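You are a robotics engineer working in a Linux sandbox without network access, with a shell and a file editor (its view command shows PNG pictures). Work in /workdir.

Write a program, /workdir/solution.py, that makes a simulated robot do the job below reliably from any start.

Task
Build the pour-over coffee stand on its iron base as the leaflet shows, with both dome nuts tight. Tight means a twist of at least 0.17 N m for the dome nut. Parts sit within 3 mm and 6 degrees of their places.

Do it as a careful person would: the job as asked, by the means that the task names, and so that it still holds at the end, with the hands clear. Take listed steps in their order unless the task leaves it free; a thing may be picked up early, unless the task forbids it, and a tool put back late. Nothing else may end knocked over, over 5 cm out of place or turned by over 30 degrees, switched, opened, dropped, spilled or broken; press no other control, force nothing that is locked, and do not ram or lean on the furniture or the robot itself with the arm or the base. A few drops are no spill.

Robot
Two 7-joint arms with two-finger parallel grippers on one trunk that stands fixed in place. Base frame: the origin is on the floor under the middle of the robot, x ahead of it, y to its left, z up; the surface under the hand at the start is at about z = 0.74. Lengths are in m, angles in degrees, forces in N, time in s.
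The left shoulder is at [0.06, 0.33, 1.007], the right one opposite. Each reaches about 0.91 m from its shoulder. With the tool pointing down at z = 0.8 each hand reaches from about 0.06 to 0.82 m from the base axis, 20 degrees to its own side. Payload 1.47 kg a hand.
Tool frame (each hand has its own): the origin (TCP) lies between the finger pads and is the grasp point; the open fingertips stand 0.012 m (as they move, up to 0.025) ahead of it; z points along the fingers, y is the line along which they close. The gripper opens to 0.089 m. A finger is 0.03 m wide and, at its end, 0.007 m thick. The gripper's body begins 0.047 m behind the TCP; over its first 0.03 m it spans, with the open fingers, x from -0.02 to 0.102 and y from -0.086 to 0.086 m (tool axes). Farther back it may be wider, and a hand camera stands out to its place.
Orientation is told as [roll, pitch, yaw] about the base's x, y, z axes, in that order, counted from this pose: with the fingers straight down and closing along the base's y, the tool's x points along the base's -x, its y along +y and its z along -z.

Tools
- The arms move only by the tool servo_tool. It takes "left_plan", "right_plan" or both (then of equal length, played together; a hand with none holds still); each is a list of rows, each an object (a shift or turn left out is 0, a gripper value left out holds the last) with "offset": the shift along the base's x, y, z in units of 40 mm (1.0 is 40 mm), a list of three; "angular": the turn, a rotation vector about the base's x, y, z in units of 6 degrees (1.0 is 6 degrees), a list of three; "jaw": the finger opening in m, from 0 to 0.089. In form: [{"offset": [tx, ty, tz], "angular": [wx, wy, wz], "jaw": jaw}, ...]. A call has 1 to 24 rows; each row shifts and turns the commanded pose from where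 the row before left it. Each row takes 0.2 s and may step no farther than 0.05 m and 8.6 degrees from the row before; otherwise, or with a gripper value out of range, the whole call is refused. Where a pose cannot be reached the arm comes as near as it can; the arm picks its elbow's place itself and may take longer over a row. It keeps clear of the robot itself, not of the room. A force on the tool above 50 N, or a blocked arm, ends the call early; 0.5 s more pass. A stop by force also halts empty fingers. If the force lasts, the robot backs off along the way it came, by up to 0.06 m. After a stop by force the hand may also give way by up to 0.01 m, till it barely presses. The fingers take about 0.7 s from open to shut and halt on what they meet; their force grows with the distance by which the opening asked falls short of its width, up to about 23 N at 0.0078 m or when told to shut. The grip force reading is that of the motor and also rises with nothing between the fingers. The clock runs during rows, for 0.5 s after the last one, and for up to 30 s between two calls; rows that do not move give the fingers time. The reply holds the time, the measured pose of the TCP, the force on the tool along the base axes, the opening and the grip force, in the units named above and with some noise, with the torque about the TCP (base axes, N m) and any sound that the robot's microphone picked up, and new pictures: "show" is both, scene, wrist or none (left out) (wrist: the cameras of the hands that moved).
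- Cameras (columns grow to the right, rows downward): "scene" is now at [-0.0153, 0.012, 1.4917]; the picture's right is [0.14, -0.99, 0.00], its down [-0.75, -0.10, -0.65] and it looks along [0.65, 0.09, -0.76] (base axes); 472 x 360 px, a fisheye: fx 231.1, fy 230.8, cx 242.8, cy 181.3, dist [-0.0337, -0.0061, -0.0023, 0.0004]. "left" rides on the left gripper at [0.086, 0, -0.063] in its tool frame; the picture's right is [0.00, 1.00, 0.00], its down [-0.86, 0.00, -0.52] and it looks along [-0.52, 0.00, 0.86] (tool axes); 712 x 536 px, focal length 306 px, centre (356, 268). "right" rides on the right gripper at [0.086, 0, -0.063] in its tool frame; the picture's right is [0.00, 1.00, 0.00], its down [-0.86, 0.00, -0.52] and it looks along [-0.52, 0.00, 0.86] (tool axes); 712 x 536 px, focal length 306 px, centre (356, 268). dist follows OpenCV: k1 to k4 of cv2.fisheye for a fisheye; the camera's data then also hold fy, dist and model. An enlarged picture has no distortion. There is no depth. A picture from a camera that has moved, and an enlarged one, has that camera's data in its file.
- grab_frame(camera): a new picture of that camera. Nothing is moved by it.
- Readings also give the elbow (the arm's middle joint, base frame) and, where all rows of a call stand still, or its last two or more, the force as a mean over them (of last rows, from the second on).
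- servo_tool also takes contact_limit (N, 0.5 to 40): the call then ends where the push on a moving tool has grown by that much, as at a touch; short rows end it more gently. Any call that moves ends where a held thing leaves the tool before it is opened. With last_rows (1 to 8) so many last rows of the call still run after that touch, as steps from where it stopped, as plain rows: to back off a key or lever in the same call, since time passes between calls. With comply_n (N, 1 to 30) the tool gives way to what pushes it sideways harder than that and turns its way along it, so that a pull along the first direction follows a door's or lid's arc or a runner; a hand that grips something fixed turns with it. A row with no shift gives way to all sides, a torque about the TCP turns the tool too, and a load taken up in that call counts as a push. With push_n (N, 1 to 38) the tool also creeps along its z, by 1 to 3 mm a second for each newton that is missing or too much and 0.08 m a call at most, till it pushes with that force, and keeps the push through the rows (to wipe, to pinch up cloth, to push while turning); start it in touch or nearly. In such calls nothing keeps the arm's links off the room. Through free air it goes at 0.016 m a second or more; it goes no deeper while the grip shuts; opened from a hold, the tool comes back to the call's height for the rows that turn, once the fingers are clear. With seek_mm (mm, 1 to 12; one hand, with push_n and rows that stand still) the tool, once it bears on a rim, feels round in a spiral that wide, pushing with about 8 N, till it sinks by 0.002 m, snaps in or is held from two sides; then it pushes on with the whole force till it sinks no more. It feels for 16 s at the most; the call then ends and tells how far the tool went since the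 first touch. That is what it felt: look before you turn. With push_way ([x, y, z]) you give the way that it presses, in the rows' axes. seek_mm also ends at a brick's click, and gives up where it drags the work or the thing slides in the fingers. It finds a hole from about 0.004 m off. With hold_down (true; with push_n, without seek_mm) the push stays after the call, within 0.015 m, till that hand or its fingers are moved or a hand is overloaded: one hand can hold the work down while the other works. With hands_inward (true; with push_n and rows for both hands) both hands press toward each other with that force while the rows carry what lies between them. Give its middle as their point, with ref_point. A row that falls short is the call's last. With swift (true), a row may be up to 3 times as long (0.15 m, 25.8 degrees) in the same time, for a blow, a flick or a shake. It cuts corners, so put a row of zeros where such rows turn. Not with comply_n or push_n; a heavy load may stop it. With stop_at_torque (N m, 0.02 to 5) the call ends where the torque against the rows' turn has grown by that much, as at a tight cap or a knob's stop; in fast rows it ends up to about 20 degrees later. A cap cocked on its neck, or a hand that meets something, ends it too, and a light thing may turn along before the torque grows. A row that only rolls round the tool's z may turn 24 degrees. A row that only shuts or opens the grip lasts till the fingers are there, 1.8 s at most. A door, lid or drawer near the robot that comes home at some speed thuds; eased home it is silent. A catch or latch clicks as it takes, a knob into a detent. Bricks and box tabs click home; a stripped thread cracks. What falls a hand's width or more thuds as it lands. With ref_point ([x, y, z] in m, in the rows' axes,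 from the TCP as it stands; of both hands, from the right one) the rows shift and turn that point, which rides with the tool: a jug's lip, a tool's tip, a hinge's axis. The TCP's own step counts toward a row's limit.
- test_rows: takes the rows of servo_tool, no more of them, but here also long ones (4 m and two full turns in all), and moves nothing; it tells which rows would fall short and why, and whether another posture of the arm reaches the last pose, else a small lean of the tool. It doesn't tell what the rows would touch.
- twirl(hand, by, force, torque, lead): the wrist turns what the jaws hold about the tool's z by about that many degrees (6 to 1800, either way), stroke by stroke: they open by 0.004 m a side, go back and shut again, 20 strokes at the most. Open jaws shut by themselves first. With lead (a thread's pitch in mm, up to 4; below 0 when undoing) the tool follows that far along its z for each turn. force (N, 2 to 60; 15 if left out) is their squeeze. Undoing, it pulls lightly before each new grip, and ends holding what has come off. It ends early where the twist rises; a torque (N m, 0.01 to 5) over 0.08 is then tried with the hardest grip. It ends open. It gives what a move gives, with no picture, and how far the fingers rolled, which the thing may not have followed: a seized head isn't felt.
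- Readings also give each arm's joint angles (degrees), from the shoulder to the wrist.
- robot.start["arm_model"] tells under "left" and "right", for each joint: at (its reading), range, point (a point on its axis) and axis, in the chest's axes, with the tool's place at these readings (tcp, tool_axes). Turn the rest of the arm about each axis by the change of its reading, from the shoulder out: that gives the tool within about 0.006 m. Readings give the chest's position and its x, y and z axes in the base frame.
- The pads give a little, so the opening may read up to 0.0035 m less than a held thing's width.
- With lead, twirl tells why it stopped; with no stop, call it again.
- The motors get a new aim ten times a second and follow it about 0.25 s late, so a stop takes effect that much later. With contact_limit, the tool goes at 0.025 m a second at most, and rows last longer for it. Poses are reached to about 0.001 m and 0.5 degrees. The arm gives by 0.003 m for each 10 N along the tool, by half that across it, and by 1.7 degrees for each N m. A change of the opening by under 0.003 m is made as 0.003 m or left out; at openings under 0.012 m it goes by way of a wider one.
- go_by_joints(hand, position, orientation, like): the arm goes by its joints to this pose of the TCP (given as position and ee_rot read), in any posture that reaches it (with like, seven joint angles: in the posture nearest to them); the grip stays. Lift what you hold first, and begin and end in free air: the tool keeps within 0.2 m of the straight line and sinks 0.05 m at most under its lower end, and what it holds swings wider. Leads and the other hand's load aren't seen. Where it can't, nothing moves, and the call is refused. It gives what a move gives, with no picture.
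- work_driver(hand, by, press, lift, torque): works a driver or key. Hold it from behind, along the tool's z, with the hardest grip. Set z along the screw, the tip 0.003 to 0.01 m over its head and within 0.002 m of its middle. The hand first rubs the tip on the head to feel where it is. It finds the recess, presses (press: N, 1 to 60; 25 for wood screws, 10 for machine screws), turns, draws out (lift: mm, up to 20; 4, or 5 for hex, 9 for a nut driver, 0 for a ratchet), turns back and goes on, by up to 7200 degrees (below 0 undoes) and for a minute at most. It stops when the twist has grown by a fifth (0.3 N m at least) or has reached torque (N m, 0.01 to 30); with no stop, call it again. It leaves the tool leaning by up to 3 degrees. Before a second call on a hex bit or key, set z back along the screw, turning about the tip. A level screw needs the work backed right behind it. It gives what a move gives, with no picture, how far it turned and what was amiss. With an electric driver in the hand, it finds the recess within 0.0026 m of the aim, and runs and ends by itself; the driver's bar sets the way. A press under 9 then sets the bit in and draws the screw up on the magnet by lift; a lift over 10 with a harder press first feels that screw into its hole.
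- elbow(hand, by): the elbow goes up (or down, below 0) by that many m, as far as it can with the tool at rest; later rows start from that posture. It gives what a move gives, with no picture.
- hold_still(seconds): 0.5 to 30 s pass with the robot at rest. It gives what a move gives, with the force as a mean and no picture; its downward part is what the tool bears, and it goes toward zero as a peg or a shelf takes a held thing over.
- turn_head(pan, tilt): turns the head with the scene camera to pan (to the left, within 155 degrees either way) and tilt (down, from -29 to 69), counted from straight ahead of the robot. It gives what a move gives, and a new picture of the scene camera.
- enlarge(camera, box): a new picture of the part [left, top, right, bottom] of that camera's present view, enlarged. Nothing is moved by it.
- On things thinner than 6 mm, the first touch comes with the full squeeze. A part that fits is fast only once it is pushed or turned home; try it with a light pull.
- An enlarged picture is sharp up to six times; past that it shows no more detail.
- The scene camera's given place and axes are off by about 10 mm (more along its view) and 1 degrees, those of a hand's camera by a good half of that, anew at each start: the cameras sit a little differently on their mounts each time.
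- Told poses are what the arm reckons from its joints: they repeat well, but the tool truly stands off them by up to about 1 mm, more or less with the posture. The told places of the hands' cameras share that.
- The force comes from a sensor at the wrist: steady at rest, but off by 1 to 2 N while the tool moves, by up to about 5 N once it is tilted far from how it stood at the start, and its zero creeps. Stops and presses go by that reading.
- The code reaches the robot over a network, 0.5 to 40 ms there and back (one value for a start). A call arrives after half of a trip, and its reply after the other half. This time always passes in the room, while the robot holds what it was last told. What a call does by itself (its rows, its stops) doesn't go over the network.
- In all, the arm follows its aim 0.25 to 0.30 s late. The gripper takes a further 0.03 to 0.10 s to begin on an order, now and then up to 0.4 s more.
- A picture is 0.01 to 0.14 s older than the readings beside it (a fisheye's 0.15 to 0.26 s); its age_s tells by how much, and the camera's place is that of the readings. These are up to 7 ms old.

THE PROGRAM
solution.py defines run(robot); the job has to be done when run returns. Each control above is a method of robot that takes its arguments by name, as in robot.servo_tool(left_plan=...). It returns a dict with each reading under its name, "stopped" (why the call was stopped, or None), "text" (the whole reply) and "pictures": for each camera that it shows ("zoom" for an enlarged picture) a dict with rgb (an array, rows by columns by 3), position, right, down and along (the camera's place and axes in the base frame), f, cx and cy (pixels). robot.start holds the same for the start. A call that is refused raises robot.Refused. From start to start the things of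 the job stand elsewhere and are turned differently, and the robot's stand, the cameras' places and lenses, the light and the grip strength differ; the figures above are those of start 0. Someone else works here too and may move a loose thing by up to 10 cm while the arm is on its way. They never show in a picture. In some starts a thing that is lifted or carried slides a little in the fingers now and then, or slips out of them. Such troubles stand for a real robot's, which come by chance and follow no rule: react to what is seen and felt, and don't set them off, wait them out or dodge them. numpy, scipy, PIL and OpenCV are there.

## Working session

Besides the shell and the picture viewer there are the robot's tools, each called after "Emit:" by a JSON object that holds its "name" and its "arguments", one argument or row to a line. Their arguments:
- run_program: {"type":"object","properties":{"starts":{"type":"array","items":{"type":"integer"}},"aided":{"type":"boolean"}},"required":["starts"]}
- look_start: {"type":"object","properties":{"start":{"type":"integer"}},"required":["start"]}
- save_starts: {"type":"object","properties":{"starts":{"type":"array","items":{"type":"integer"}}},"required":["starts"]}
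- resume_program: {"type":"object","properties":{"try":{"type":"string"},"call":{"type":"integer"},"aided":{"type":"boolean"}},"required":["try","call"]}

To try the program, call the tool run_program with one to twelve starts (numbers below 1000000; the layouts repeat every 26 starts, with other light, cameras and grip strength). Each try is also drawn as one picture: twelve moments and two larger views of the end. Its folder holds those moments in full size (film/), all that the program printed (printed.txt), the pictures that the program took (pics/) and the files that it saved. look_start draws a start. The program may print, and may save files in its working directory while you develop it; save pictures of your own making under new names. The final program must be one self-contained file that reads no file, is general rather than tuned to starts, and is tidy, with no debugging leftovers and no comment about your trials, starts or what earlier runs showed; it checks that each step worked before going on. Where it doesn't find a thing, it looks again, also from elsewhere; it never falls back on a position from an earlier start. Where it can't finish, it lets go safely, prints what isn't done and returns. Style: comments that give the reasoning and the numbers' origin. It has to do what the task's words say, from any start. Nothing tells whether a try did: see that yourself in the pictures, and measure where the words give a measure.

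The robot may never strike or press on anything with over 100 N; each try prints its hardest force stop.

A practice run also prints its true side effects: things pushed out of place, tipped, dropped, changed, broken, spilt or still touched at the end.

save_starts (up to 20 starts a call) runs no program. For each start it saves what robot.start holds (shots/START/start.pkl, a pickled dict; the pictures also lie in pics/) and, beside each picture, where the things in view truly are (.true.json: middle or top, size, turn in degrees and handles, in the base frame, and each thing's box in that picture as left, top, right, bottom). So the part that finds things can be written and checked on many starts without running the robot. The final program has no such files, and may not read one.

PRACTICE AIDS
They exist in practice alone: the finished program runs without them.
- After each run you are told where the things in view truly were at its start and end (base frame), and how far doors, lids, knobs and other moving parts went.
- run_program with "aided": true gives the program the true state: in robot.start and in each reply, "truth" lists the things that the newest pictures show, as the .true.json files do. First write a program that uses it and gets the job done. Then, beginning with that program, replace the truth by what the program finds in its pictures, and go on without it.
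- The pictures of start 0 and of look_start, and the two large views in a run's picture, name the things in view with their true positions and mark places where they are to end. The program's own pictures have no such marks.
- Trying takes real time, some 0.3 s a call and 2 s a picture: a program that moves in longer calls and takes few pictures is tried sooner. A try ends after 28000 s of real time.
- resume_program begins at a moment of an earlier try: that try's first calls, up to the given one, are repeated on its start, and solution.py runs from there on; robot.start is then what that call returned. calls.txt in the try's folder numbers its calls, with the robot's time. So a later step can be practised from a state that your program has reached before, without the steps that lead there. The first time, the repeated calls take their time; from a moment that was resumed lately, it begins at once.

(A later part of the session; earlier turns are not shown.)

```bash
cd /workdir && cat src/d_arm.py src/e_find.py
```

```text
# ---------------------------------------------------------------- moving

FINGERS_DOWN = spin(x=180)  # with the camera on the far side, the wrist is mid-way in its range


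def hand(x, y, z, yaw=0.0, tilt=0.0, roll=0.0):
    """A tool pose. The camera stands off toward yaw; tilt swings the fingers that way too."""
    return shift(x, y, z) @ spin(z=yaw) @ spin(y=-tilt) @ spin(x=roll) @ FINGERS_DOWN


class Arm:
    """One arm with its gripper and camera."""

    def __init__(self, robot, side):
        self.robot, self.side = robot, side
        self.sign = 1 if side == 'left' else -1
        self.shoulder = np.array([0.06, 0.33 * self.sign, 1.007])
        self.table = 0.74  # the table's height as this arm reckons it; refined in the survey
        self.read(robot.start)
        # Rows count from the last commanded pose, which the arm misses by up to 0.7 mm.
        self.aim = self.pose
        self.eye = self.told_eye = inverse(self.pose) @ told_camera(robot.start['pictures'][side])
        self.last = None

    def read(self, reply):
        self.reply = reply
        self.pose = shift(*reply[f'{self.side}_position'])
        turn = Rotation.from_euler('xyz', reply[f'{self.side}_ee_rot'], degrees=True)
        self.pose[:3, :3] = turn.as_matrix() @ np.diag([-1, 1, -1])
        self.opening = reply[f'{self.side}_grip_width']
        self.force = np.array(reply[f'{self.side}_ft_force'])

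    def spare_reach(self, pose):
        """By how much the wrist is nearer than a stretched arm and farther than a folded one.

        From the arm model: the links span 0.649 m at most, and the wrist's middle lies 0.247 m
        behind the TCP and 0.076 m off the tool's axis, on the side toward the shoulder.
        """
        way = apply(inverse(pose), self.shoulder) + [0, 0, 0.247]
        span = math.hypot(math.hypot(way[0], way[1]) - 0.076, way[2])
        return min(0.649 - span, span - 0.17)

    def leaned(self, pose, spare=4 * MM):
        """The pose, leaned outward just as far as a stretched arm calls for."""
        outward = spin(z=self.bearing(pose))[:3, 1]
        for angle in np.arange(0, 30, 0.5):
            leaning = spin(*-angle * outward) @ pose
            leaning[:3, 3] = pose[:3, 3]
            if self.spare_reach(leaning) >= spare:
                return leaning
        return pose

    def bearing(self, pose):
        return heading(pose[:3, 3] - self.shoulder)

    def line(self, goal, count, start=None):
        """Poses from start to goal, turning the way round that spares the wrist's range."""
        start = self.aim if start is None else start
        yaw = wrap(heading(goal[:3, 0]) - heading(start[:3, 0]))
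        if abs(yaw) > 45:
            now = self.sign * self.reply[f'{self.side}_joint angles'][6]
            then = now + yaw - self.bearing(goal) + self.bearing(start)
            yaw += wrap(then) - then
        rest, poses = turn_between(start, spin(z=-yaw) @ goal), []
        for t in np.arange(1, count + 1) / count:
            pose = spin(z=yaw * t) @ spin(*rest * t) @ start
            pose[:3, 3] = (1 - t) * start[:3, 3] + t * goal[:3, 3]
            poses.append(pose)
        return poses

    def swing(self, pose):
        """Go by the joints, high above the table, to the posture with the elbow on top.

        Left to itself the elbow wanders from move to move, till a joint is at its end.
        """
        bearing = self.bearing(pose)
        like = [-self.sign * bearing, 20, 0, 90, 0, 60, self.sign * wrap(heading(pose[:3, 0]) - bearing)]
        turn = Rotation.from_matrix(pose[:3, :3] @ np.diag([-1, 1, -1])).as_euler('xyz', degrees=True)
        try:
            self.read(self.robot.go_by_joints(hand=self.side, position=pose[:3, 3].tolist(),
                                              orientation=turn.tolist(), like=like))
            self.aim = pose if np.linalg.norm((pose - self.pose)[:3, 3]) < 2 * MM else self.pose
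        except self.robot.Refused:
            self.go(*map(self.leaned, self.line(pose, 12)))

    def servo(self, rows, **options):
        """Play rows, 24 to a call. Returns why a call was stopped, or None."""
        for first in range(0, len(rows), 24):
            self.read(self.robot.servo_tool(**{f'{self.side}_plan': rows[first:first + 24]}, **options))
            stopped = self.reply['stopped']
            if stopped or 'out of reach' in self.reply['text']:
                self.aim = self.pose  # the robot now counts from where the tool got
            if stopped and 'left the tool' in stopped:
                raise Trouble(f'a part slipped out of the {self.side} hand')
            if stopped:
                return stopped
        return None

    def follow(self, poses, step=0.03, rest=2, jaw=None, **options):
        """Go through the poses in rows of at most step (m) and 8 degrees, then let the arm settle."""
        rows = []
        for pose in poses:
            way, turn = pose[:3, 3] - self.aim[:3, 3], turn_between(self.aim, pose)
            count = max(1, math.ceil(np.linalg.norm(way) / step - 1e-6), math.ceil(np.linalg.norm(turn) / 8))
            rows += [{'offset': (way / count / 0.04).tolist(), 'angular': (turn / count / 6).tolist()}] * count
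            self.aim = pose
        rows += [{'offset': [0, 0, 0]}] * rest
        if jaw is not None:
            rows[0] = {**rows[0], 'jaw': jaw}
        return self.servo(rows, **options)

    def go(self, *poses, rest=2, **options):
        """A move through free air, which has to arrive."""
        for _ in range(2):
            stopped = self.follow(poses, rest=rest, **options)
            short = np.linalg.norm(self.pose[:3, 3] - poses[-1][:3, 3])
            if stopped:
                raise Trouble(f'the {self.side} arm was {stopped}')
            # The arm sags by up to 2.5 mm, and without rows of rest it is still on its way.
            if short < (3 if rest else 6) * MM and apart(self.aim, poses[-1]) < MM:
                return
            self.aim, poses = self.pose, poses[-1:]
        if short > 3 * MM:
            raise Trouble(f'the {self.side} arm ended {short / MM:.0f} mm from its aim')

    def rise(self, height, **options):
        self.go(shift(z=height) @ self.aim, **options)

    def feel(self, goal, step, limit=5):
        """Go to the goal, but stop at a touch. Returns whether there was one.

        The motors follow 0.25 s late, so the hand runs on for about one step after a touch.
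        """
        start = self.aim
        stopped = self.follow([goal], step, rest=1, contact_limit=limit)
        if stopped and "row's line" in stopped:
            # The rows now count from the point on their line that the tool got to.
            way = (goal - start)[:3, 3]
            share = (self.pose - start)[:3, 3] @ way / (way @ way)
            self.aim = spin(*share * turn_between(start, goal)) @ start
            self.aim[:3, 3] = start[:3, 3] + share * way
        return bool(stopped)

    def twirl(self, **options):
        """Turn the held nut. Returns why that ended, or None."""
        self.read(self.robot.twirl(hand=self.side, **options))
        self.aim = self.pose
        return self.reply['stopped']

    def settle(self):
        self.servo([{'offset': [0, 0, 0]}])

    def set_jaw(self, opening):
        self.servo([{'jaw': opening}, {'offset': [0, 0, 0]}])

    def look(self, at=None):
        """A picture of the hand's camera; given points, an enlargement of them in the last one."""
        if at is None:
            picture = self.robot.grab_frame(camera=self.side)['pictures'][self.side]
        else:
            uv, size = self.last.project(at), self.last.size
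            low, high = uv.min(0) - 8, uv.max(0) + 8
            half = size / 2 * np.clip(((high - low) / size).max(), 1 / 6, 1)
            middle = np.clip((low + high) / 2, half, size - half)
            box = np.r_[middle - half, middle + half].round().astype(int).tolist()
            picture = self.robot.enlarge(camera=self.side, box=box)['pictures']['zoom']
        # The picture's data tell the tool's turn more finely than a reply does. The position stays
        # the reply's: the two differ by up to 1 mm, and it is the reply's that the rows go by.
        tool = told_camera(picture) @ inverse(self.told_eye)
        tool[:3, 3] = self.pose[:3, 3]
        self.pose = tool
        view = View(picture, tool, self.eye, self.opening)
        self.last = view if at is None else self.last
        return view

# ---------------------------------------------------------------- finding the parts

class Thing:
    """A part and where it was last seen."""

    def __init__(self, kind, pose):
        self.kind, self.pose = kind, pose

    @property
    def shape(self):
        return shape_at(self.kind, self.pose)

    def bodies(self, pose=None):
        pose = self.pose if pose is None else pose
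        return [apply(pose, piece.corners) for piece in self.shape if piece.solid]

    def corners(self, pose=None):
        return np.vstack(self.bodies(pose))

    def gap(self, points, least=20 * MM):
        """The distance from the points to the part, if under least; below 0 inside it."""
        points = apply(inverse(self.pose), points)
        for low, high, planes in facets(self.kind):
            near = points[((points > low - least) & (points < high + least)).all(1)]
            least = (near @ planes[:, :3].T + planes[:, 3]).max(1).min(initial=least)
        return least

    def covers(self, place):
        """Whether the place (x, y) lies within the part's outline, seen from above."""
        return any(outside(cv2.convexHull(np.float32(body[:, :2]))[:, 0], np.array([place]))[0] < 5 * MM
                   for body in self.bodies())


# For each kind, in the order of the search: how many there are, the foot's height over the table
# where it is laid out, the cue, heights (mm) and size of the patch that gives it away, how far
# that patch may lie from its middle, the turn after which it looks the same, the least support
# that a true sighting has, and its lean when it lies on its side (the flat ones don't).
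Kind = namedtuple('Kind', 'count foot cue heights size slack period support lying')
KINDS = {
    'base': Kind(1, 0, DARK, (14,), 170 * MM, 60 * MM, 180, 0.55, None),
    'dripper': Kind(1, 0, GREEN, (62,), 80 * MM, 24 * MM, 0, 0.5, 76),
    'filter': Kind(1, 0, DARK, (60,), 80 * MM, 24 * MM, 0, 0.45, 69.5),
    'bridge': Kind(1, 14 * MM, BRASS, (20,), 70 * MM, 50 * MM, 180, 0.5, None),
    'post': Kind(2, 8 * MM, WALNUT, (60, 85, 110), 22 * MM, 6 * MM, 90, 0.45, 90),
    'beaker': Kind(1, 0, GLASS, (5, 30), 55 * MM, 36 * MM, 0, 0.45, 90),
    'nut': Kind(2, 0, BRASS, (12,), 24 * MM, 10 * MM, 0, 0.6, None),
}
TABLE_AREA = (0.26, 0.88, -0.42, 0.48)  # as far as the hands reach
TABLE_FRONT = 0.33  # a little inside the table's front edge


def sightings(kind, views, table, area, others):
    """Fits of upright things of this kind in the area, apart from the others; the surest first."""
    facts, shape, found = KINDS[kind], SHAPES[kind], []
    yaws = np.arange(0, facts.period, 15 if kind == 'post' else 6) if facts.period else [0]
    seeds = blobs(views, facts.cue, table + MM * np.array(facts.heights), facts.size, area)
    seeds = [seed for seed in seeds if not any(other.covers(seed) for other in others)]
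    for x, y in seeds[:4 if facts.period == 180 else 8]:
        guesses = [shift(x, y, table + facts.foot) @ spin(z=yaw) for yaw in yaws]
        near = watching(views, guesses[0][None, :3, 3])
        if near:
            _, pose = scan(shape, guesses, near, facts.slack, max(2 * MM, facts.slack / 14))[0]
            found.append(fit(shape, pose, near, spans=(4, 3, 2, 1.2, 0.7, 0.5)))
    distinct, taken = [], list(others)
    for seen in sorted(found, key=lambda seen: -seen.support):
        if seen.count > 25 and not any(other.covers(seen.pose[:2, 3]) for other in taken):
            distinct.append(seen)
            taken.append(Thing(kind, seen.pose))
    return distinct


def own_area(views, table, base):
    """This job's part of the table: from the base out to the tape, the table's edge and the leaflet.

    Parts of other jobs lie beyond them, and one of these looks just like a dome nut.
    """
    x, y, colour = level_map(views, [table], TABLE_AREA)
    foreign, (base_x, base_y) = abs(colour @ BRASS) > 0.15, base.pose[:2, 3]
    sides = y[0, foreign.mean(0) > 0.75]
    backs = x[foreign[:, abs(y[0] - base_y) < 0.1].mean(1) > 0.6, 0]
    return (TABLE_AREA[0], min(backs[backs > base_x + 0.1], default=TABLE_AREA[1]),
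            max(sides[sides < base_y - 0.1], default=TABLE_AREA[2]),
            min(sides[sides > base_y + 0.1], default=TABLE_AREA[3]))


def middle(kind):
    """From a part's origin to half way up its axis."""
    return shift(z=Thing(kind, shift()).corners()[:, 2].max() / 2)


def lying(kind, step, propped=0):
    """The part's poses on its side, with its middle over the origin, for headings this far apart."""
    if KINDS[kind].lying is None:
        return []
    pose = spin(y=KINDS[kind].lying - propped) @ inverse(middle(kind))
    return [shift(z=-Thing(kind, pose).corners()[:, 2].min()) @ spin(z=yaw) @ pose for yaw in range(0, 360, step)]


def likely_poses(part, views, table, area):
    """Slide the part over the area tile by tile, standing and lying, on the table and on the base."""
    period, tile, found = KINDS[part.kind].period, 0.12, []
    standing = [spin(z=heading(part.pose[:3, 0]) + yaw) for yaw in np.arange(-period / 2, period / 2 + 1, 15)]
    for x, y in itertools.product(*(np.arange(low, high, tile) + tile / 2 for low, high in (area[:2], area[2:]))):
        near = watching(views, filled([block(45, 45, 0, 0)]) + [x, y, table])
        for poses in filter(None, (standing, lying(part.kind, 10), lying(part.kind, 10, 22))):
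            guesses = [shift(x, y, table + z) @ pose for z in (2 * MM, 20 * MM) for pose in poses]
            step = (3 if part.kind == 'nut' else 5) * MM
            found += scan(shape_at(part.kind, poses[0]), guesses, near, tile / 2, step)[:2]
    return [pose for _, pose in sorted(found, key=lambda pair: -pair[0])[:40]]


def try_pose(kind, guess, views, first_views):
    """(merit, pose) for a part that rests about like the guess, perhaps aslant on something.

    What the first survey shows at that pose too is not the part, but a look-alike.
    """
    shape, half, corners = shape_at(kind, guess), middle(kind), Thing(kind, guess).corners()
    near = watching(views, corners)
    guesses = [shift(z=z * MM) @ guess @ half @ spin(x, y) @ inverse(half)
               for x, y, z in itertools.product((-7, 0, 7), (-12, 0, 12), (-10, 0, 10))]
    _, pose = scan(shape, guesses, near, 12 * MM, 3 * MM)[0]
    seen = fit(shape, pose, near, LOOSE, (5, 4, 3, 2, 1.2, 0.7, 0.5), shift(*(pose @ half)[:3, 3]))
    if lean(seen.pose) < 25:
        level = shift(*(seen.pose @ half)[:3, 3]) @ spin(z=heading(seen.pose[:3, 0])) @ inverse(half)
        level = fit(shape, level, near, UPRIGHT)
        # A nut is too small and round to show a lean.
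        seen = level if kind == 'nut' or level.support > seen.support - 0.08 else seen
    before = fit(shape, seen.pose, watching(first_views, corners), (1,) * 6, (1.2, 0.7, 0.5))
    # One full view gives about a point for each millimetre of the part's length.
    few = 0.6 * np.ptp(corners, axis=0).max() / MM
    now, then = (found.support * found.count / (found.count + few) for found in (seen, before))
    return now - then / 2, seen.pose


def search(part, hints, views, first_views, table, area):
    """(merit, pose) for a part that was moved or has fallen: near one of the hints, or anywhere."""
    def best(guesses):
        return max((try_pose(part.kind, guess, views, first_views) for guess in guesses), key=lambda pair: pair[0])

    _, pose = best(hints + likely_poses(part, views, table, area))
    # On their sides, the post's wood and the beaker's glass look the same end for end.
    length = {'post': POST_WOOD, 'beaker': BEAKER_TOP}.get(part.kind)
    return best([pose] + ([pose @ shift(z=length) @ spin(y=180)] if length and lean(pose) > 45 else []))


# Where the left hand looks from (x, y, z, yaw, tilt); the right one mirrors it. The turns about
# two axes make the camera's place on the hand measurable, and together the views cover the table.
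SURVEY = ((0.52, 0.08, 1.00, -180, 0), (0.62, 0.22, 0.98, -165, 0), (0.62, 0.06, 0.98, -90, 0),
          (0.62, 0.16, 0.98, 0, 0), (0.73, 0.02, 0.98, 0, 35), (0.72, 0.22, 0.98, 0, 35),
          (0.52, 0.14, 1.02, 0, 25))
PARK = (0.32, 0.62, 1.05, 45, 0)  # beyond the other hand's reach
# If something is not found, the hands look again from places that are shifted by this much.
NUDGES = ((0, 0, 0), (-0.07, 0.06, 0.04), (-0.12, -0.04, 0.02))


def station(arm, place, nudge=NUDGES[0]):
    x, y, z = np.add(place[:3], nudge)
    return hand(x, arm.sign * y, z, arm.sign * place[3], place[4])


def refine_mount(arm, views):
    """Shift the camera's place so that the finger pads appear where they are."""
    shape = [solid(corners, DARK) for corners in finger_blocks(arm.opening, ((14.3, 1.5, 1.2, 38),))]
    shape += [solid(corners) for corners in finger_blocks(arm.opening + 3 * MM, ((18, 30, -1, 90),))]
    offsets = []
    for view in views:
        bare = copy.copy(view)
        bare.free = np.ones_like(view.free)
        seen = fit(shape, view.tool, [bare], (2, 2, 2, 0.01, 0.01, 0.01), spans=(2, 1.2, 0.8))
        if seen.support > 0.5:
            offsets.append(view.pose[:3, :3].T @ (view.tool - seen.pose)[:3, 3])
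    if len(offsets) >= 3:
        arm.eye = arm.eye @ shift(*np.median(offsets, axis=0))


def survey(arm, nudge):
    """Look the table over, and calibrate the hand's camera from the pictures."""
    views = []
    for place in SURVEY:
        arm.swing(station(arm, place, nudge))
        arm.settle()
        views.append(arm.look())
    arm.swing(station(arm, PARK))
    correction = calibrate(views)
    if correction is None:
        raise Trouble(f'the {arm.side} camera shows too little to be calibrated')
    arm.eye = arm.eye @ correction
    for view in views:
        view.mount(arm.eye)
    refine_mount(arm, views)
    for view in views:
        view.mount(arm.eye)
    return views
```

```bash
cd /workdir && cat src/f_plan.py src/z_dev.py tmp/drop.py
```

```text
# ---------------------------------------------------------------- choosing grips and ways

def pinch(radius, height, slope, depth):
    """Both ways to take a cone's wall: along the wall, with the tips this deep under the rim."""
    rim = shift(0, radius, height) @ spin(x=-slope) @ shift(z=tip_ahead(0) - depth)
    return [rim @ hand(0, 0, 0, yaw) for yaw in (0, 180)]


def tips_at(height, width, yaw=0, tilt=0):
    """The tool pose that has the fingertips at this height (mm) when they shut on this width."""
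    return hand(0, 0, height * MM, yaw, tilt) @ shift(z=-tip_ahead(width * MM))


def sidelong(height, width, tilt, past):
    """A tool pose for a lying part, whose pads get only so far (mm) past its axis, short of the table."""
    corner = 16 * abs(math.cos(math.radians(tilt)))
    return shift(np.sign(tilt) * (past - corner) * MM) @ tips_at(height, width, tilt=tilt)


def tiptoe(height, width, yaw, tilt):
    """A tilted tool pose that grips with the pads' lower corners, at this height (mm) and 7 mm off the middle."""
    return spin(z=yaw) @ shift(np.sign(tilt) * 9 * MM) @ tips_at(height + 16 * abs(math.sin(math.radians(tilt))), width, tilt=tilt)


@dataclasses.dataclass(eq=False)
class Grip:
    tool: np.ndarray  # the tool's pose in the part's frame
    opening: float    # to come with
    width: float      # that is held
    flaw: float       # how much room it is worth to avoid this grip
    makeshift: bool   # serves only to move the part to a free spot


def grips(tools, opening, width, flaw=0):
    return [Grip(tool, opening * MM, width * MM, (flaw + rank / 2) * MM, False) for rank, tool in enumerate(tools)]


def makeshifts(tools, opening, width, flaw=1):
    return [Grip(tool, opening * MM, width * MM, flaw * MM, True) for tool in tools]


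# A part that lies is stood up by a grip at about 45 degrees to its axis, so that the hand is never
# level. Where that cannot be reached, a grip square to its axis lays it down elsewhere first.
ACROSS_CONE = makeshifts([sidelong(21, 70, tilt, 14) for tilt in (90, -90, 115, -115)], 89, 69)
GRIPS = {
    # Tilted by 35 degrees, the camera looks straight down past the post into the socket.
    'post': grips([hand(0, 0, 100 * MM, tilt=35)], 40, 16)
    + makeshifts([sidelong(height, 16, tilt, 5) for height in (35, 60, 85)
                  for tilt in (-45, -60, 65, 90, -90, 115, -115)], 30, 16)
    # Beside its faces, the pads roll a lying post into line as they shut.
    + makeshifts([spin(z=roll) @ sidelong(height, 16, tilt, 2) for height in (35, 60, 85)
                  for tilt in (90, -90) for roll in (18, -18)], 30, 16, flaw=3),
    # The tilt keeps the knuckles clear of the posts, between which the beaker goes.
    'beaker': grips([hand(0, 0, 75 * MM, tilt=tilt) for tilt in (15, 35, 45)], 82, 60)
    + makeshifts([hand(0, 0, 75 * MM, tilt=tilt) for tilt in (-45, -55, 60)]
                 + [sidelong(46, 60, tilt, 18) for tilt in (90, -90)], 82, 60),
    # Across the ring, with the tips 4 mm under it. Off its rest, they stay 3 mm over the underside,
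    # and close to the stand there is only room to pinch the ring's wall.
    'bridge': grips([tips_at(-4, 70, yaw, tilt) for yaw in (0, 20, -20) for tilt in (0, 12)], 84, 70)
    + grips([tips_at(3, 70, yaw) for yaw in (0, 20, -20, 42, -42)], 84, 70, flaw=5)
    + makeshifts([tiptoe(1.5, 70, yaw, tilt) for yaw in (25, -25, 50, -50) for tilt in (25, -25)], 80, 70, flaw=2)
    + makeshifts([spin(z=turn) @ shift(y=28 * MM) @ tips_at(3, 14, yaw)
                  for turn in (0, 30, -30) for yaw in (0, 180)], 26, 14, flaw=3),
    # In line with the tool, to be twirled; the tips stay 2.5 mm over the table and the bridge.
    'nut': grips([tips_at(2.5, 24)], 40, 24) + makeshifts([tips_at(6, 24, tilt=tilt) for tilt in (-15, 15)], 40, 24),
    # Both cones are wider than the jaws. The filter ends only 13 mm above the dripper's rim.
    'dripper': grips(pinch(43 * MM, 66 * MM, 20, 22 * MM), 28, 4) + ACROSS_CONE,
    'filter': grips(pinch(44.5 * MM, 64.8 * MM, 21, 9 * MM), 24, 4) + ACROSS_CONE,
}
AMPLE = 10 * MM  # more room or reach than this makes a grip no better
BACK = shift(z=-25 * MM)  # the fingers come and go along their own line for this far
LIFT = shift(z=32 * MM)  # takes a post out of its 24 mm deep holder


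def clearance(poses, points, things):
    """How near points that ride with the tool come to the things, over these tool poses."""
    return min(thing.gap(apply(pose, points)) for pose in poses for thing in things)


def best_turn(arm, kind, grip, pose, things):
    """(merit, turn about the part's axis) for the best way to use a grip on a part at the pose.

    The merit is the tightest of the margins: to other things, of the reach, of the wrist's range,
    and to a hand so level that the arm comes near the table.
    """
    points, options = hand_points(grip.opening, grip.width), [(-1.0, 0)]
    for yaw in np.arange(0, 360, KINDS[kind].period or 15):
        tool = pose @ spin(z=yaw) @ grip.tool
        wrist = abs(wrap(heading(tool[:3, 0]) - arm.bearing(tool)))
        reach = min(arm.spare_reach(tool), arm.spare_reach(LIFT @ tool))
        merit = min(reach / 2, np.interp(wrist, (100, 135, 165, 180), (10, 0, -2, -20)) * MM,
                    (70 - lean(tool @ FINGERS_DOWN)) * 0.5 * MM, AMPLE)
        if merit > -AMPLE and apply(tool, points)[:, 2].min() > arm.table - MM:
            merit = min(merit, clearance([tool, tool @ BACK, LIFT @ tool], points, things) - 2 * MM)
            options.append((merit - wrist * 0.01 * MM + min(reach, 0.1) / 100, yaw))
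    return max(options)


Plan = namedtuple('Plan', 'merit arm grip pick_turn put_turn')


def holds(arms, kind, pose, things, seat=False):
    """For each arm and grip: the grip, with its merit and best turn at this pose."""
    return {(arm, rank): (grip, *best_turn(arm, kind, grip, pose, things))
            for arm in arms for rank, grip in enumerate(GRIPS[kind]) if not (seat and grip.makeshift)}


def best_plan(at_start, at_end, failed):
    """The arm and grip that do best both where a part is and where it is to go.

    Each time that one of them has failed makes it count for less, so that others get their turn.
    """
    plans = []
    for (arm, rank), (grip, second, put_turn) in at_end.items():
        _, first, pick_turn = at_start[arm, rank]
        plans.append(Plan(min(first, second) + (first + second) / 10 - grip.flaw, arm, grip, pick_turn, put_turn))
    return max(plans, key=lambda plan: plan.merit - 2 * MM * failed[plan.arm, plan.grip])


def free_spots(arms, near, area, table, things):
    """A few poses on the bare table within reach of these arms, the roomiest and nearest first."""
    rated, spots = [], []
    for x, y in itertools.product(np.arange(TABLE_FRONT + 0.06, area[1], 0.02), np.arange(area[2], area[3], 0.02)):
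        spot = shift(x, y, table)
        room = min(thing.gap(np.array([[x, y, table + 5 * MM], [x, y, table + 60 * MM]]), 0.09) for thing in things)
        reach = min(arm.spare_reach(spot @ hand(0, 0, 0.06)) for arm in arms)
        rated.append((min(room, reach + 0.06, x - TABLE_FRONT) - 0.05 * apart(spot, near), spot))
    rated.sort(key=lambda pair: -pair[0])
    for merit, spot in rated:
        if merit > 0.7 * rated[0][0] and all(apart(spot, other) > 0.05 for other in spots):
            spots.append(spot)
    return spots[:5]


def way_across(arm, goal, points, things):
    """The level part of the way to the goal: as low as leaves 12 mm to everything in between."""
    for height in np.arange(max(arm.aim[2, 3], goal[2, 3]), 1.2, 0.01):
        start, end = (shift(z=height - pose[2, 3]) @ pose for pose in (arm.aim, goal))
        count = 2 + int(apart(start, end) / 0.02 + np.linalg.norm(turn_between(start, end)) / 15)
        poses = [arm.leaned(pose) for pose in [start] + arm.line(end, count, start)]
        lowest = min(apply(pose, points)[:, 2].min() for pose in poses)
        if min(lowest - arm.table, clearance(poses, points, things)) > 12 * MM:
            return poses
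    raise Trouble('there is no free way')

# ================= DEV TAIL (not part of the program) =================
import sys,pickle,traceback,time as _time
_log=None; _n=[0]; _shots=[]; _truth={}
def D(*a): print(*a,file=_log); _log.flush()
def _fmt(T): return '(%.1f %.1f %.1f) yaw %.1f lean %.1f'%(*(T[:3,3]*1e3),heading(T[:3,0]),lean(T))
_fit=fit
def fit(shape,guess,views,*a,**k):
    r=_fit(shape,guess,views,*a,**k)
    who=sys._getframe(1).f_code.co_name
    if who not in('sightings','refine_mount','<listcomp>') and _log:
        name=next((n for n,s in SHAPES.items() if s is shape),'?'); _n[0]+=1
        D('  fit#%d %s/%s %s v%s sup %.2f n %d moved %s'%(_n[0],sys._getframe(2).f_code.co_name,who,name,[getattr(v,'id',-1) for v in views],r.support,r.count,np.round((r.pose-guess)[:3,3]*1e3,1)),_fmt(r.pose))
        _fits.append((_n[0],name,shape if name=='?' else None,guess,[getattr(v,'id',-1) for v in views],a,dict(k,free=[np.packbits(v.free) for v in views] if len(views)<4 else None),r.pose))
    return r
_fits=[]
_look=Arm.look
def _lk(self,*a,**k):
    v=_look(self,*a,**k); v.id=len(_shots); _shots.append(dict(side=self.side,png=cv2.imencode('.jpg',v.rgb[...,::-1],[cv2.IMWRITE_JPEG_QUALITY,97,cv2.IMWRITE_JPEG_SAMPLING_FACTOR,cv2.IMWRITE_JPEG_SAMPLING_FACTOR_444])[1],pose=v.pose,f=v.f,centre=v.centre,tool=v.tool,opening=v.opening)); return v
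_mount=View.mount
def _mt(self,eye):
    _mount(self,eye)
    if hasattr(self,'id'): _shots[self.id]['pose']=self.pose
View.mount=_mt
Arm.look=_lk
class _Spy:
    def __init__(s,r): s.r=r; s.start=r.start; s.Refused=r.Refused; s.n=0
    def __getattr__(s,name):
        def f(**k):
            r=getattr(s.r,name)(**k); s.n+=1
            s.truth=r.get('truth') or []
            if name in('grab_frame','enlarge'): return r
            side='left' if 'left_plan' in k or k.get('hand')=='left' else 'right'
            opt={a:b for a,b in k.items() if not a.endswith('_plan') and a not in('position','orientation','like','hand')}
            if side+'_position' in r:
                known=('time:','left_','right_','chest','head pan','left joints allow','right joints allow')
                extra=[l for l in r['text'].split('\n') if not l.startswith(known)]
                fr=sys._getframe(1); names=[]
                while fr and len(names)<3:
                    if fr.f_code.co_name not in('servo','follow','go'): names.append(fr.f_code.co_name)
                    fr=fr.f_back
                D('%d t%.0f %s %s %s'%(s.n,r['time'],side[0].upper(),'<'.join(names[:2]),opt or ''),np.round(np.array(r[side+'_position'])*1e3,1).tolist(),'F',r[side+'_ft_force'],'T',r[side+'_ft_torque'],'jaw %.1f/%.0f'%(r[side+'_grip_width']*1e3,r[side+'_grip_force']),'q',[int(q) for q in r[side+'_joint angles']],'STOP '+str(r['stopped']).replace('the force on the tool changed by as much as was asked; the commanded pose now lies on the row\'s line, as far along as the tool got','TOUCH') if r['stopped'] else '',[e for e in extra if e!=r['stopped']] or '')
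            else: D(s.n,name,r['text'])
            return r
        return f
def _save():
    out=_shots
    pickle.dump(dict(states=_states,views=out,fits=[(n,name,None if sh is None else [tuple(p) for p in sh],g,ids,a,k,T) for n,name,sh,g,ids,a,k,T in _fits]),open('data.pkl','wb'))
_states=[]; _spy=[None]; _fp=Job.fit_part
def _dump(job):
    th=job.parts+job.fixtures
    return dict(call=_spy[0].n,things=[(t.kind,t.pose.tolist()) for t in th],np=len(job.parts),stand=[th.index(t) for t in job.stand],area=[float(a) for a in job.area],arm=job.arms.index(job.arm),
      arms=[dict(told_eye=a.told_eye.tolist(),table=float(a.table),eye=a.eye.tolist(),aim=a.aim.tolist()) for a in job.arms])
def _fit_part(self,seat):
    if _skip: return _skip.pop(0)
    _states.append(_dump(self)); D('STEP',len(self.stand),seat.kind,'call',_spy[0].n,'real %.0f'%(_time.time()-_t0)); return _fp(self,seat)
Job.fit_part=_fit_part; _skip=[]; _t0=_time.time()
def _restore(robot,st):
    P=robot.start.setdefault('pictures',{})
    for s_ in('left','right'): P.setdefault(s_,dict(position=[0,0,0],right=[1,0,0],down=[0,1,0],along=[0,0,1]))
    job=Job(robot); th=[Thing(k,np.array(p)) for k,p in st['things']]
    job.parts,job.fixtures=th[:st['np']],th[st['np']:]; job.stand=[th[i] for i in st['stand']]; job.area=tuple(st['area']); job.arm=job.arms[st['arm']]
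    for a,d in zip(job.arms,st['arms']): a.told_eye,a.table,a.eye,a.aim=np.array(d['told_eye']),d['table'],np.array(d['eye']),np.array(d['aim'])
    _skip[:]=job.stand[1:]; _spy[0].n=st['call']; ff=job.far_first
    def far_first(seats):
        done=[t for t in job.stand if t.kind==seats[0].kind]
        return sorted(seats,key=lambda s:apart(s.pose(),done[0].pose)) if done else ff(seats)
    job.far_first=far_first
    return job
_run=globals().get('run')
def run(robot):
    global _log
    _log=open('log.txt','w'); t=_time.time()
    _spy[0]=_Spy(robot)
    try: (globals().get('dev') or _run)(_spy[0])
    except Exception: D(traceback.format_exc()); print('CRASH',traceback.format_exc()[-200:])
    import resource; D('real',round(_time.time()-t),'cpu',round(_time.process_time()),'MB',resource.getrusage(0).ru_maxrss//1024); _save()

# ---- drop harness
Job.screw = lambda self: self.arm.twirl(by=150, lead=1.0, torque=0.25)
_sits=Job.sits; Job.sits=lambda self,part,views: _sits(self,part,views) or part.kind=='nut'
_cnt=[None]; _servo=Arm.servo; _todo=[]; _rng=[None]
def _sv(self,rows,**o):
    if _cnt[0] is not None:
        if _cnt[0]<len(rows):
            k=min(_cnt[0],19); _cnt[0]=None; rows=[dict(r) for r in rows[:k+3]]; rows[min(k,len(rows)-1)]['jaw']=min(0.089,self.opening+0.008)
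            _servo(self,rows+[{'offset':[0,0,0]}]*2); self.aim=self.pose; D('DROP at',_fmt(self.pose)); raise Trouble('dropped on purpose')
        _cnt[0]-=len(rows)
    return _servo(self,rows,**o)
Arm.servo=_sv
_travel=Job.travel
def _tv(self,goal):
    if _rng[0] is None:
        _rng[0]=np.random.default_rng(int(abs(self.stand[0].pose[1,3])*1e7)); _todo[:]=[k for k in DROPS if _rng[0].random()<DROP_P]; D('TODO',_todo)
    if self.held.kind in _todo and self.held not in _dropped:
        _todo.remove(self.held.kind); _dropped.append(self.held); _cnt[0]=int(_rng[0].integers(4,20))
    try: _travel(self,goal)
    finally:
        if _cnt[0] is not None: _todo.append(self.held.kind); _dropped.remove(self.held)
        _cnt[0]=None
_dropped=[]; Job.travel=_tv
_la=Job.look_again
def _look_again(self,seat):
    _tr.clear()
    try: _la(self,seat)
    finally: D('TRUE',[(t['centre'],t['foot_top_z']) for t in _tr.values() if t['name'].endswith(seat.kind) and 'crank' not in t['name']])
Job.look_again=_look_again; _tr={}
_lk2=Arm.look
def _lk3(self,*a,**k):
    v=_lk2(self,*a,**k)
    for t in _spy[0].truth: _tr[t['name'],tuple(t['centre'])]=t
    return v
Arm.look=_lk3
_fp2=Job.fit_part
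def _fp3(self,seat):
    try: return _fp2(self,seat)
    except Trouble as t:
        if seat.kind not in('post','beaker','dripper'): raise
        D('GAVE UP',t); print('GAVE UP',t)
        if seat.kind=='dripper': raise
        self.free_hand(); p=[p for p in self.loose() if p.kind==seat.kind]; p=next((q for q in p if q in _dropped),p[0]); self.parts.remove(p)
        if seat.kind=='post': _broken.append(1)
    finally:
        if seat.kind=='beaker' and _broken: raise Trouble('no posts')
Job.fit_part=_fp3; _broken=[]
```

```bash
cd /workdir && sed -n 1,270p src/g_job.py
```

```text
# ---------------------------------------------------------------- the job

class Seat(namedtuple('Seat', 'kind host offset depth')):
    """Where a part goes: its pose on the host, and how far above that the two can first touch."""

    def pose(self):
        return self.host.pose @ self.offset


HIGH = 1.02  # a hand at this height passes over the finished stand (0.94) with its camera
NEAR = (20, 20, 2, 0.01, 0.01, 10)
# In the tool frame: between flat pads a part can slide along x and z and turn about y.
IN_HAND = (10, 0.7, 10, 0.4, 10, 0.4)
IN_SEAT = (1, 1, 10, 3, 3, 3)
# The reach of a foot that goes into a hole, from its middle toward the diagonal.
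FOOT = {'post': 11.3 * MM, 'beaker': 30 * MM, 'dripper': 24.5 * MM}


def socket(kind, pose):
    """For a post in its seat, the socket round it, whose edges are easily taken for the post's."""
    return [apply(pose, block(13, 13, 0, 24))] if kind == 'post' else []


class Job:
    def __init__(self, robot):
        self.mishaps = Trouble, robot.Refused
        self.arms = [Arm(robot, side) for side in ('left', 'right')]
        self.parts, self.fixtures, self.stand = [], [], []
        self.area, self.first_views = TABLE_AREA, []
        self.held = self.in_hand = None  # the part in the fingers, and its pose in the tool frame
        self.grip, self.failed = None, Counter()  # the last grip used, and how often each has failed

    def of_kind(self, kind):
        return [part for part in self.parts if part.kind == kind]

    def loose(self):
        return [part for part in self.parts if part not in self.stand]

    def others(self, *things):
        return [thing for thing in self.parts + self.fixtures if thing not in things]

    # ------------------------------------------------------------ finding everything

    def look_round(self):
        """Survey the table with both hands, from other places too if need be."""
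        right = self.arms[1]
        right.swing(station(right, PARK))
        for nudge in NUDGES:
            try:
                return self.find_parts([survey(arm, nudge) for arm in self.arms])
            except Trouble as trouble:
                print(f'Looking round: {trouble}.')
        raise Trouble('the parts were not all found')

    def find_parts(self, own_views):
        views, table = own_views[0] + own_views[1], self.arm.table
        parts, area = [], TABLE_AREA
        for kind, facts in KINDS.items():
            found = sightings(kind, views, table, area, parts)[:facts.count]
            if sum(seen.support > facts.support for seen in found) < facts.count:
                raise Trouble(f'a {kind} is missing')
            parts += [Thing(kind, seen.pose) for seen in found]
            if kind == 'base':
                base = parts[0]
                area = own_area(views, table, base)
                # Each arm is off in height by its own millimetre or two.
                for arm, own in zip(self.arms, own_views):
                    arm.table = fit(base.shape, base.pose, own, UPRIGHT).pose[2, 3]
        self.parts, self.stand, self.area = parts, [base], area
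        self.first_views = self.without(self.loose(), views)
        a, b = [post.pose[:3, 3] for post in self.of_kind('post')]
        _, back, low, high = area
        self.fixtures = [
            Thing('holder', shift(*(a + b)[:2] / 2, table) @ spin(z=heading(a - b))),
            Thing('rest', shift(z=-KINDS['bridge'].foot) @ self.of_kind('bridge')[0].pose),
            Thing('leaflet', shift(back, 0, table)),
            Thing('neighbour', shift(0.6, low, table) @ spin(z=-90)),
            Thing('neighbour', shift(0.6, high, table) @ spin(z=90))]

    @staticmethod
    def without(parts, views):
        return [view.hiding([body for part in parts for body in part.bodies()]) for view in views]

    def look_again(self, seat):
        """Find the base and all loose parts anew; go on looking from elsewhere while one is missing."""
        views, missing = [], [self.stand[0]] + self.loose()
        for nudge in NUDGES:
            for arm in sorted(self.arms, key=lambda arm: arm is not self.arm):
                self.use(arm)
                for place in SURVEY[1:]:
                    self.fly(station(arm, place, nudge))
                    arm.set_jaw(OPEN)
                    views.append(arm.look())
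            for part in list(missing):
                seen = self.see(part, watching(views, part.corners()))
                if seen.support > 0.7 and seen.count > 60:
                    self.update(part, seen.pose)
                    missing.remove(part)
            for part in list(missing):
                known = [other for other in self.parts if other not in missing and other.kind != 'base']
                hints = [part.pose] + [shift(z=5 * MM) @ seat.pose()] * (part.kind == seat.kind)
                # Round parts can roll a little way over the tape.
                area = self.area + np.array([0, 0, -0.08, 0.08]) * (KINDS[part.kind].lying is not None)
                merit, pose = search(part, hints, self.without(known, views), self.first_views, self.arm.table, area)
                D('FOUND', part.kind, _fmt(pose), round(merit, 2), 'was', _fmt(part.pose))
                if merit > 0.45:
                    self.update(part, pose)
                    missing.remove(part)
            if not missing:
                return
        raise Lost(f'the {missing[0].kind} is nowhere to be seen')

    # ------------------------------------------------------------ moving about

    def use(self, arm):
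        """Work with this arm from now on; the other one makes way."""
        if arm is not self.arm:
            self.fly(station(self.arm, PARK))
            for thing in self.others():
                thing.pose = shift(z=arm.table - self.arm.table) @ thing.pose
            self.arm = arm

    def fly(self, goal):
        """Take the empty hand over everything to a high pose, with the arm in a fresh posture."""
        arm = self.arm
        if arm.aim[2, 3] < HIGH - MM:
            arm.go(arm.leaned(shift(z=HIGH - arm.aim[2, 3]) @ arm.aim), rest=0)
        arm.swing(arm.leaned(shift(z=max(0, HIGH - goal[2, 3])) @ goal, 15 * MM))

    def travel(self, goal):
        """Carry the held part up, across and down, in separate calls so that no corner is cut."""
        arm = self.arm
        arm.go(arm.leaned(LIFT @ arm.aim), step=0.01)
        points = np.vstack([hand_points(self.grip.opening, self.grip.width), filled(self.held.bodies(self.in_hand))])
        across = way_across(arm, goal, points, self.others(self.held))
        if across[0][2, 3] > arm.aim[2, 3] + MM:
            arm.go(across[0], rest=0)
        arm.go(*across[1:], rest=0)
        arm.go(arm.leaned(goal))

    def clear_of(self, part, tool):
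        """The tool pose drawn back and raised till the whole hand is 15 mm over the part."""
        lowest = apply(tool @ BACK, hand_points(self.grip.opening, self.grip.width))[:, 2].min()
        return self.arm.leaned(shift(z=max(0, part.corners()[:, 2].max() + 15 * MM - lowest)) @ tool @ BACK)

    # ------------------------------------------------------------ measuring

    def unhidden(self, thing, views):
        """The views without the parts that stand in front of the thing."""
        middle, clear = thing.corners().mean(0), []
        for view in views:
            eye = view.pose[:3, 3]
            bodies = [body for other in self.parts if other not in (thing, self.held) for body in other.bodies()
                      if np.linalg.norm(body.mean(0) - eye) < np.linalg.norm(middle - eye)
                      and body[:, 2].max() > thing.pose[2, 3] + 10 * MM]
            if self.held not in (None, thing):
                bodies += self.held.bodies(view.tool @ self.in_hand)
            clear.append(view.hiding(bodies))
        return clear

    def see(self, thing, views, freedom=NEAR, slack=4 * MM):
        """Fit a standing thing near where it is expected."""
        views = self.unhidden(thing, views)
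        _, pose = scan(thing.shape, [thing.pose], views, slack, MM)[0]
        return fit(thing.shape, pose, views, freedom)

    def locate(self, thing, views):
        """Bring a standing thing's pose up to date."""
        seen = self.see(thing, views)
        if seen.support < 0.4:
            raise Trouble(f'the {thing.kind} is not where it was')
        self.update(thing, seen.pose)

    def update(self, thing, pose):
        """What has been built moves as one."""
        change = pose @ inverse(thing.pose)
        for moved in self.stand if thing in self.stand else [thing]:
            moved.pose = change @ moved.pose

    def expect(self, parts, view):
        """Make sure that no part is gone from a place which the view shows well."""
        for part in parts:
            seen = self.see(part, [view])
            if seen.count > 60 and seen.support < 0.35:
                raise Trouble(f'the {part.kind} is not where it was')

    def measure_grip(self, views, background=()):
        """See how the held part sits in the fingers, leaving out bodies behind it that would mislead.

        Returns whether it was seen clearly.
        """
        part, tool = self.held, views[0].tool
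        part.pose = tool @ self.in_hand
        if not self.holding():
            raise Trouble(f'the {part.kind} is no longer in the fingers')
        views = [view.hiding(background) for view in views]
        # The bridge's ring can also roll between the pads.
        freedom, rolls = (IN_HAND[:5] + (5,), range(-20, 21, 2)) if part.kind == 'bridge' else (IN_HAND, [0])
        seen = fit(part.shape, part.pose, views, freedom, frame=tool)
        if seen.support < 0.75:
            guesses = [tool @ spin(y=angle) @ self.in_hand @ spin(z=roll) for angle in range(-24, 25, 2) for roll in rolls]
            for _, guess in scan(part.shape, guesses, views, 10 * MM, MM, tool[:3, ::2].T)[:3]:
                other = fit(part.shape, guess, views, freedom, frame=tool)
                if other.support > seen.support + 0.1 and other.count > 0.5 * seen.count:
                    seen = other
        if seen.support < 0.4:
            return False
        D('  GRIP', np.round((inverse(tool) @ seen.pose @ inverse(self.in_hand))[:3, 3] * 1e3, 1), np.round(turn_between(self.in_hand, inverse(tool) @ seen.pose), 1))
        part.pose, self.in_hand = seen.pose, inverse(tool) @ seen.pose
        return True

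    def inspect(self):
        """Look at the stand slantwise from the robot's side, where heights and leans show."""
        arm, base = self.arm, self.stand[0]
        self.fly(shift(*base.pose[:2, 3]) @ hand(-0.09, 0, HIGH, -170 * arm.sign))
        arm.set_jaw(OPEN)
        return arm.look()

    def sits(self, part, views):
        """Whether the part is seen in the pose that it is taken to have, well within 3 mm and 6 degrees."""
        views = [view.hiding(socket(part.kind, part.pose)) for view in self.unhidden(part, views)]
        seen = fit(part.shape, part.pose, views, IN_SEAT)
        off = inverse(part.pose) @ seen.pose
        D('  SITS', part.kind, round(seen.support, 2), seen.count, _fmt(off))
        return seen.support > 0.4 and np.linalg.norm(off[:3, 3]) < 3 * MM and lean(off) < 5

    # ------------------------------------------------------------ taking and setting down

    def take(self, part, plan, wary):
        """Grip a part. If wary, see first that no loose part has been moved."""
        arm, self.grip = plan.arm, plan.grip
        self.use(arm)
        part.pose = part.pose @ spin(z=plan.pick_turn)
        self.fly(self.clear_of(part, part.pose @ plan.grip.tool))
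        if wary:
            arm.settle()
            self.expect(self.loose(), arm.look())
        arm.go(self.clear_of(part, part.pose @ plan.grip.tool), jaw=plan.grip.opening)
        self.locate(part, [arm.look(), arm.look(part.corners())])
        tool = part.pose @ plan.grip.tool
        arm.go(self.clear_of(part, tool), rest=0)
        if arm.feel(tool @ BACK, 5 * MM) or arm.feel(tool, 5 * MM):
            # Within the last 3 mm, the tips have only met what the part rests on.
            if np.linalg.norm((arm.pose - tool)[:3, 3]) > 3 * MM:
                raise Trouble(f'the fingers met something on their way to the {part.kind}')
            arm.rise(1.5 * MM)
        seen = self.see(part, [arm.look()])
        if seen.support < 0.35 or apart(seen.pose, part.pose) > 4 * MM:
            raise Trouble(f'the {part.kind} is not between the fingers')
        arm.set_jaw(0)
        self.held, self.in_hand = part, inverse(arm.pose) @ part.pose
        if not self.holding():
            width, self.held = arm.opening, None
            arm.set_jaw(plan.grip.opening)
            raise Trouble(f'the fingers closed to {width / MM:.0f} mm on the {part.kind}')

    def holding(self):
        """Whether the opening fits the part; the pads give by up to 3.5 mm."""
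        return self.held is not None and max(self.grip.width - 6 * MM, MM) < self.arm.opening < self.grip.width + 5 * MM

    def tool_for(self, pose, plan):
        """The tool pose that brings the held part to the pose, turned about as planned."""
        period = KINDS[self.held.kind].period
        turn = heading((spin(z=plan.put_turn) @ plan.grip.tool @ self.in_hand)[:3, 0])
        turn -= wrap(turn, period) if period else 0
        return pose @ spin(z=turn) @ inverse(self.in_hand)
```

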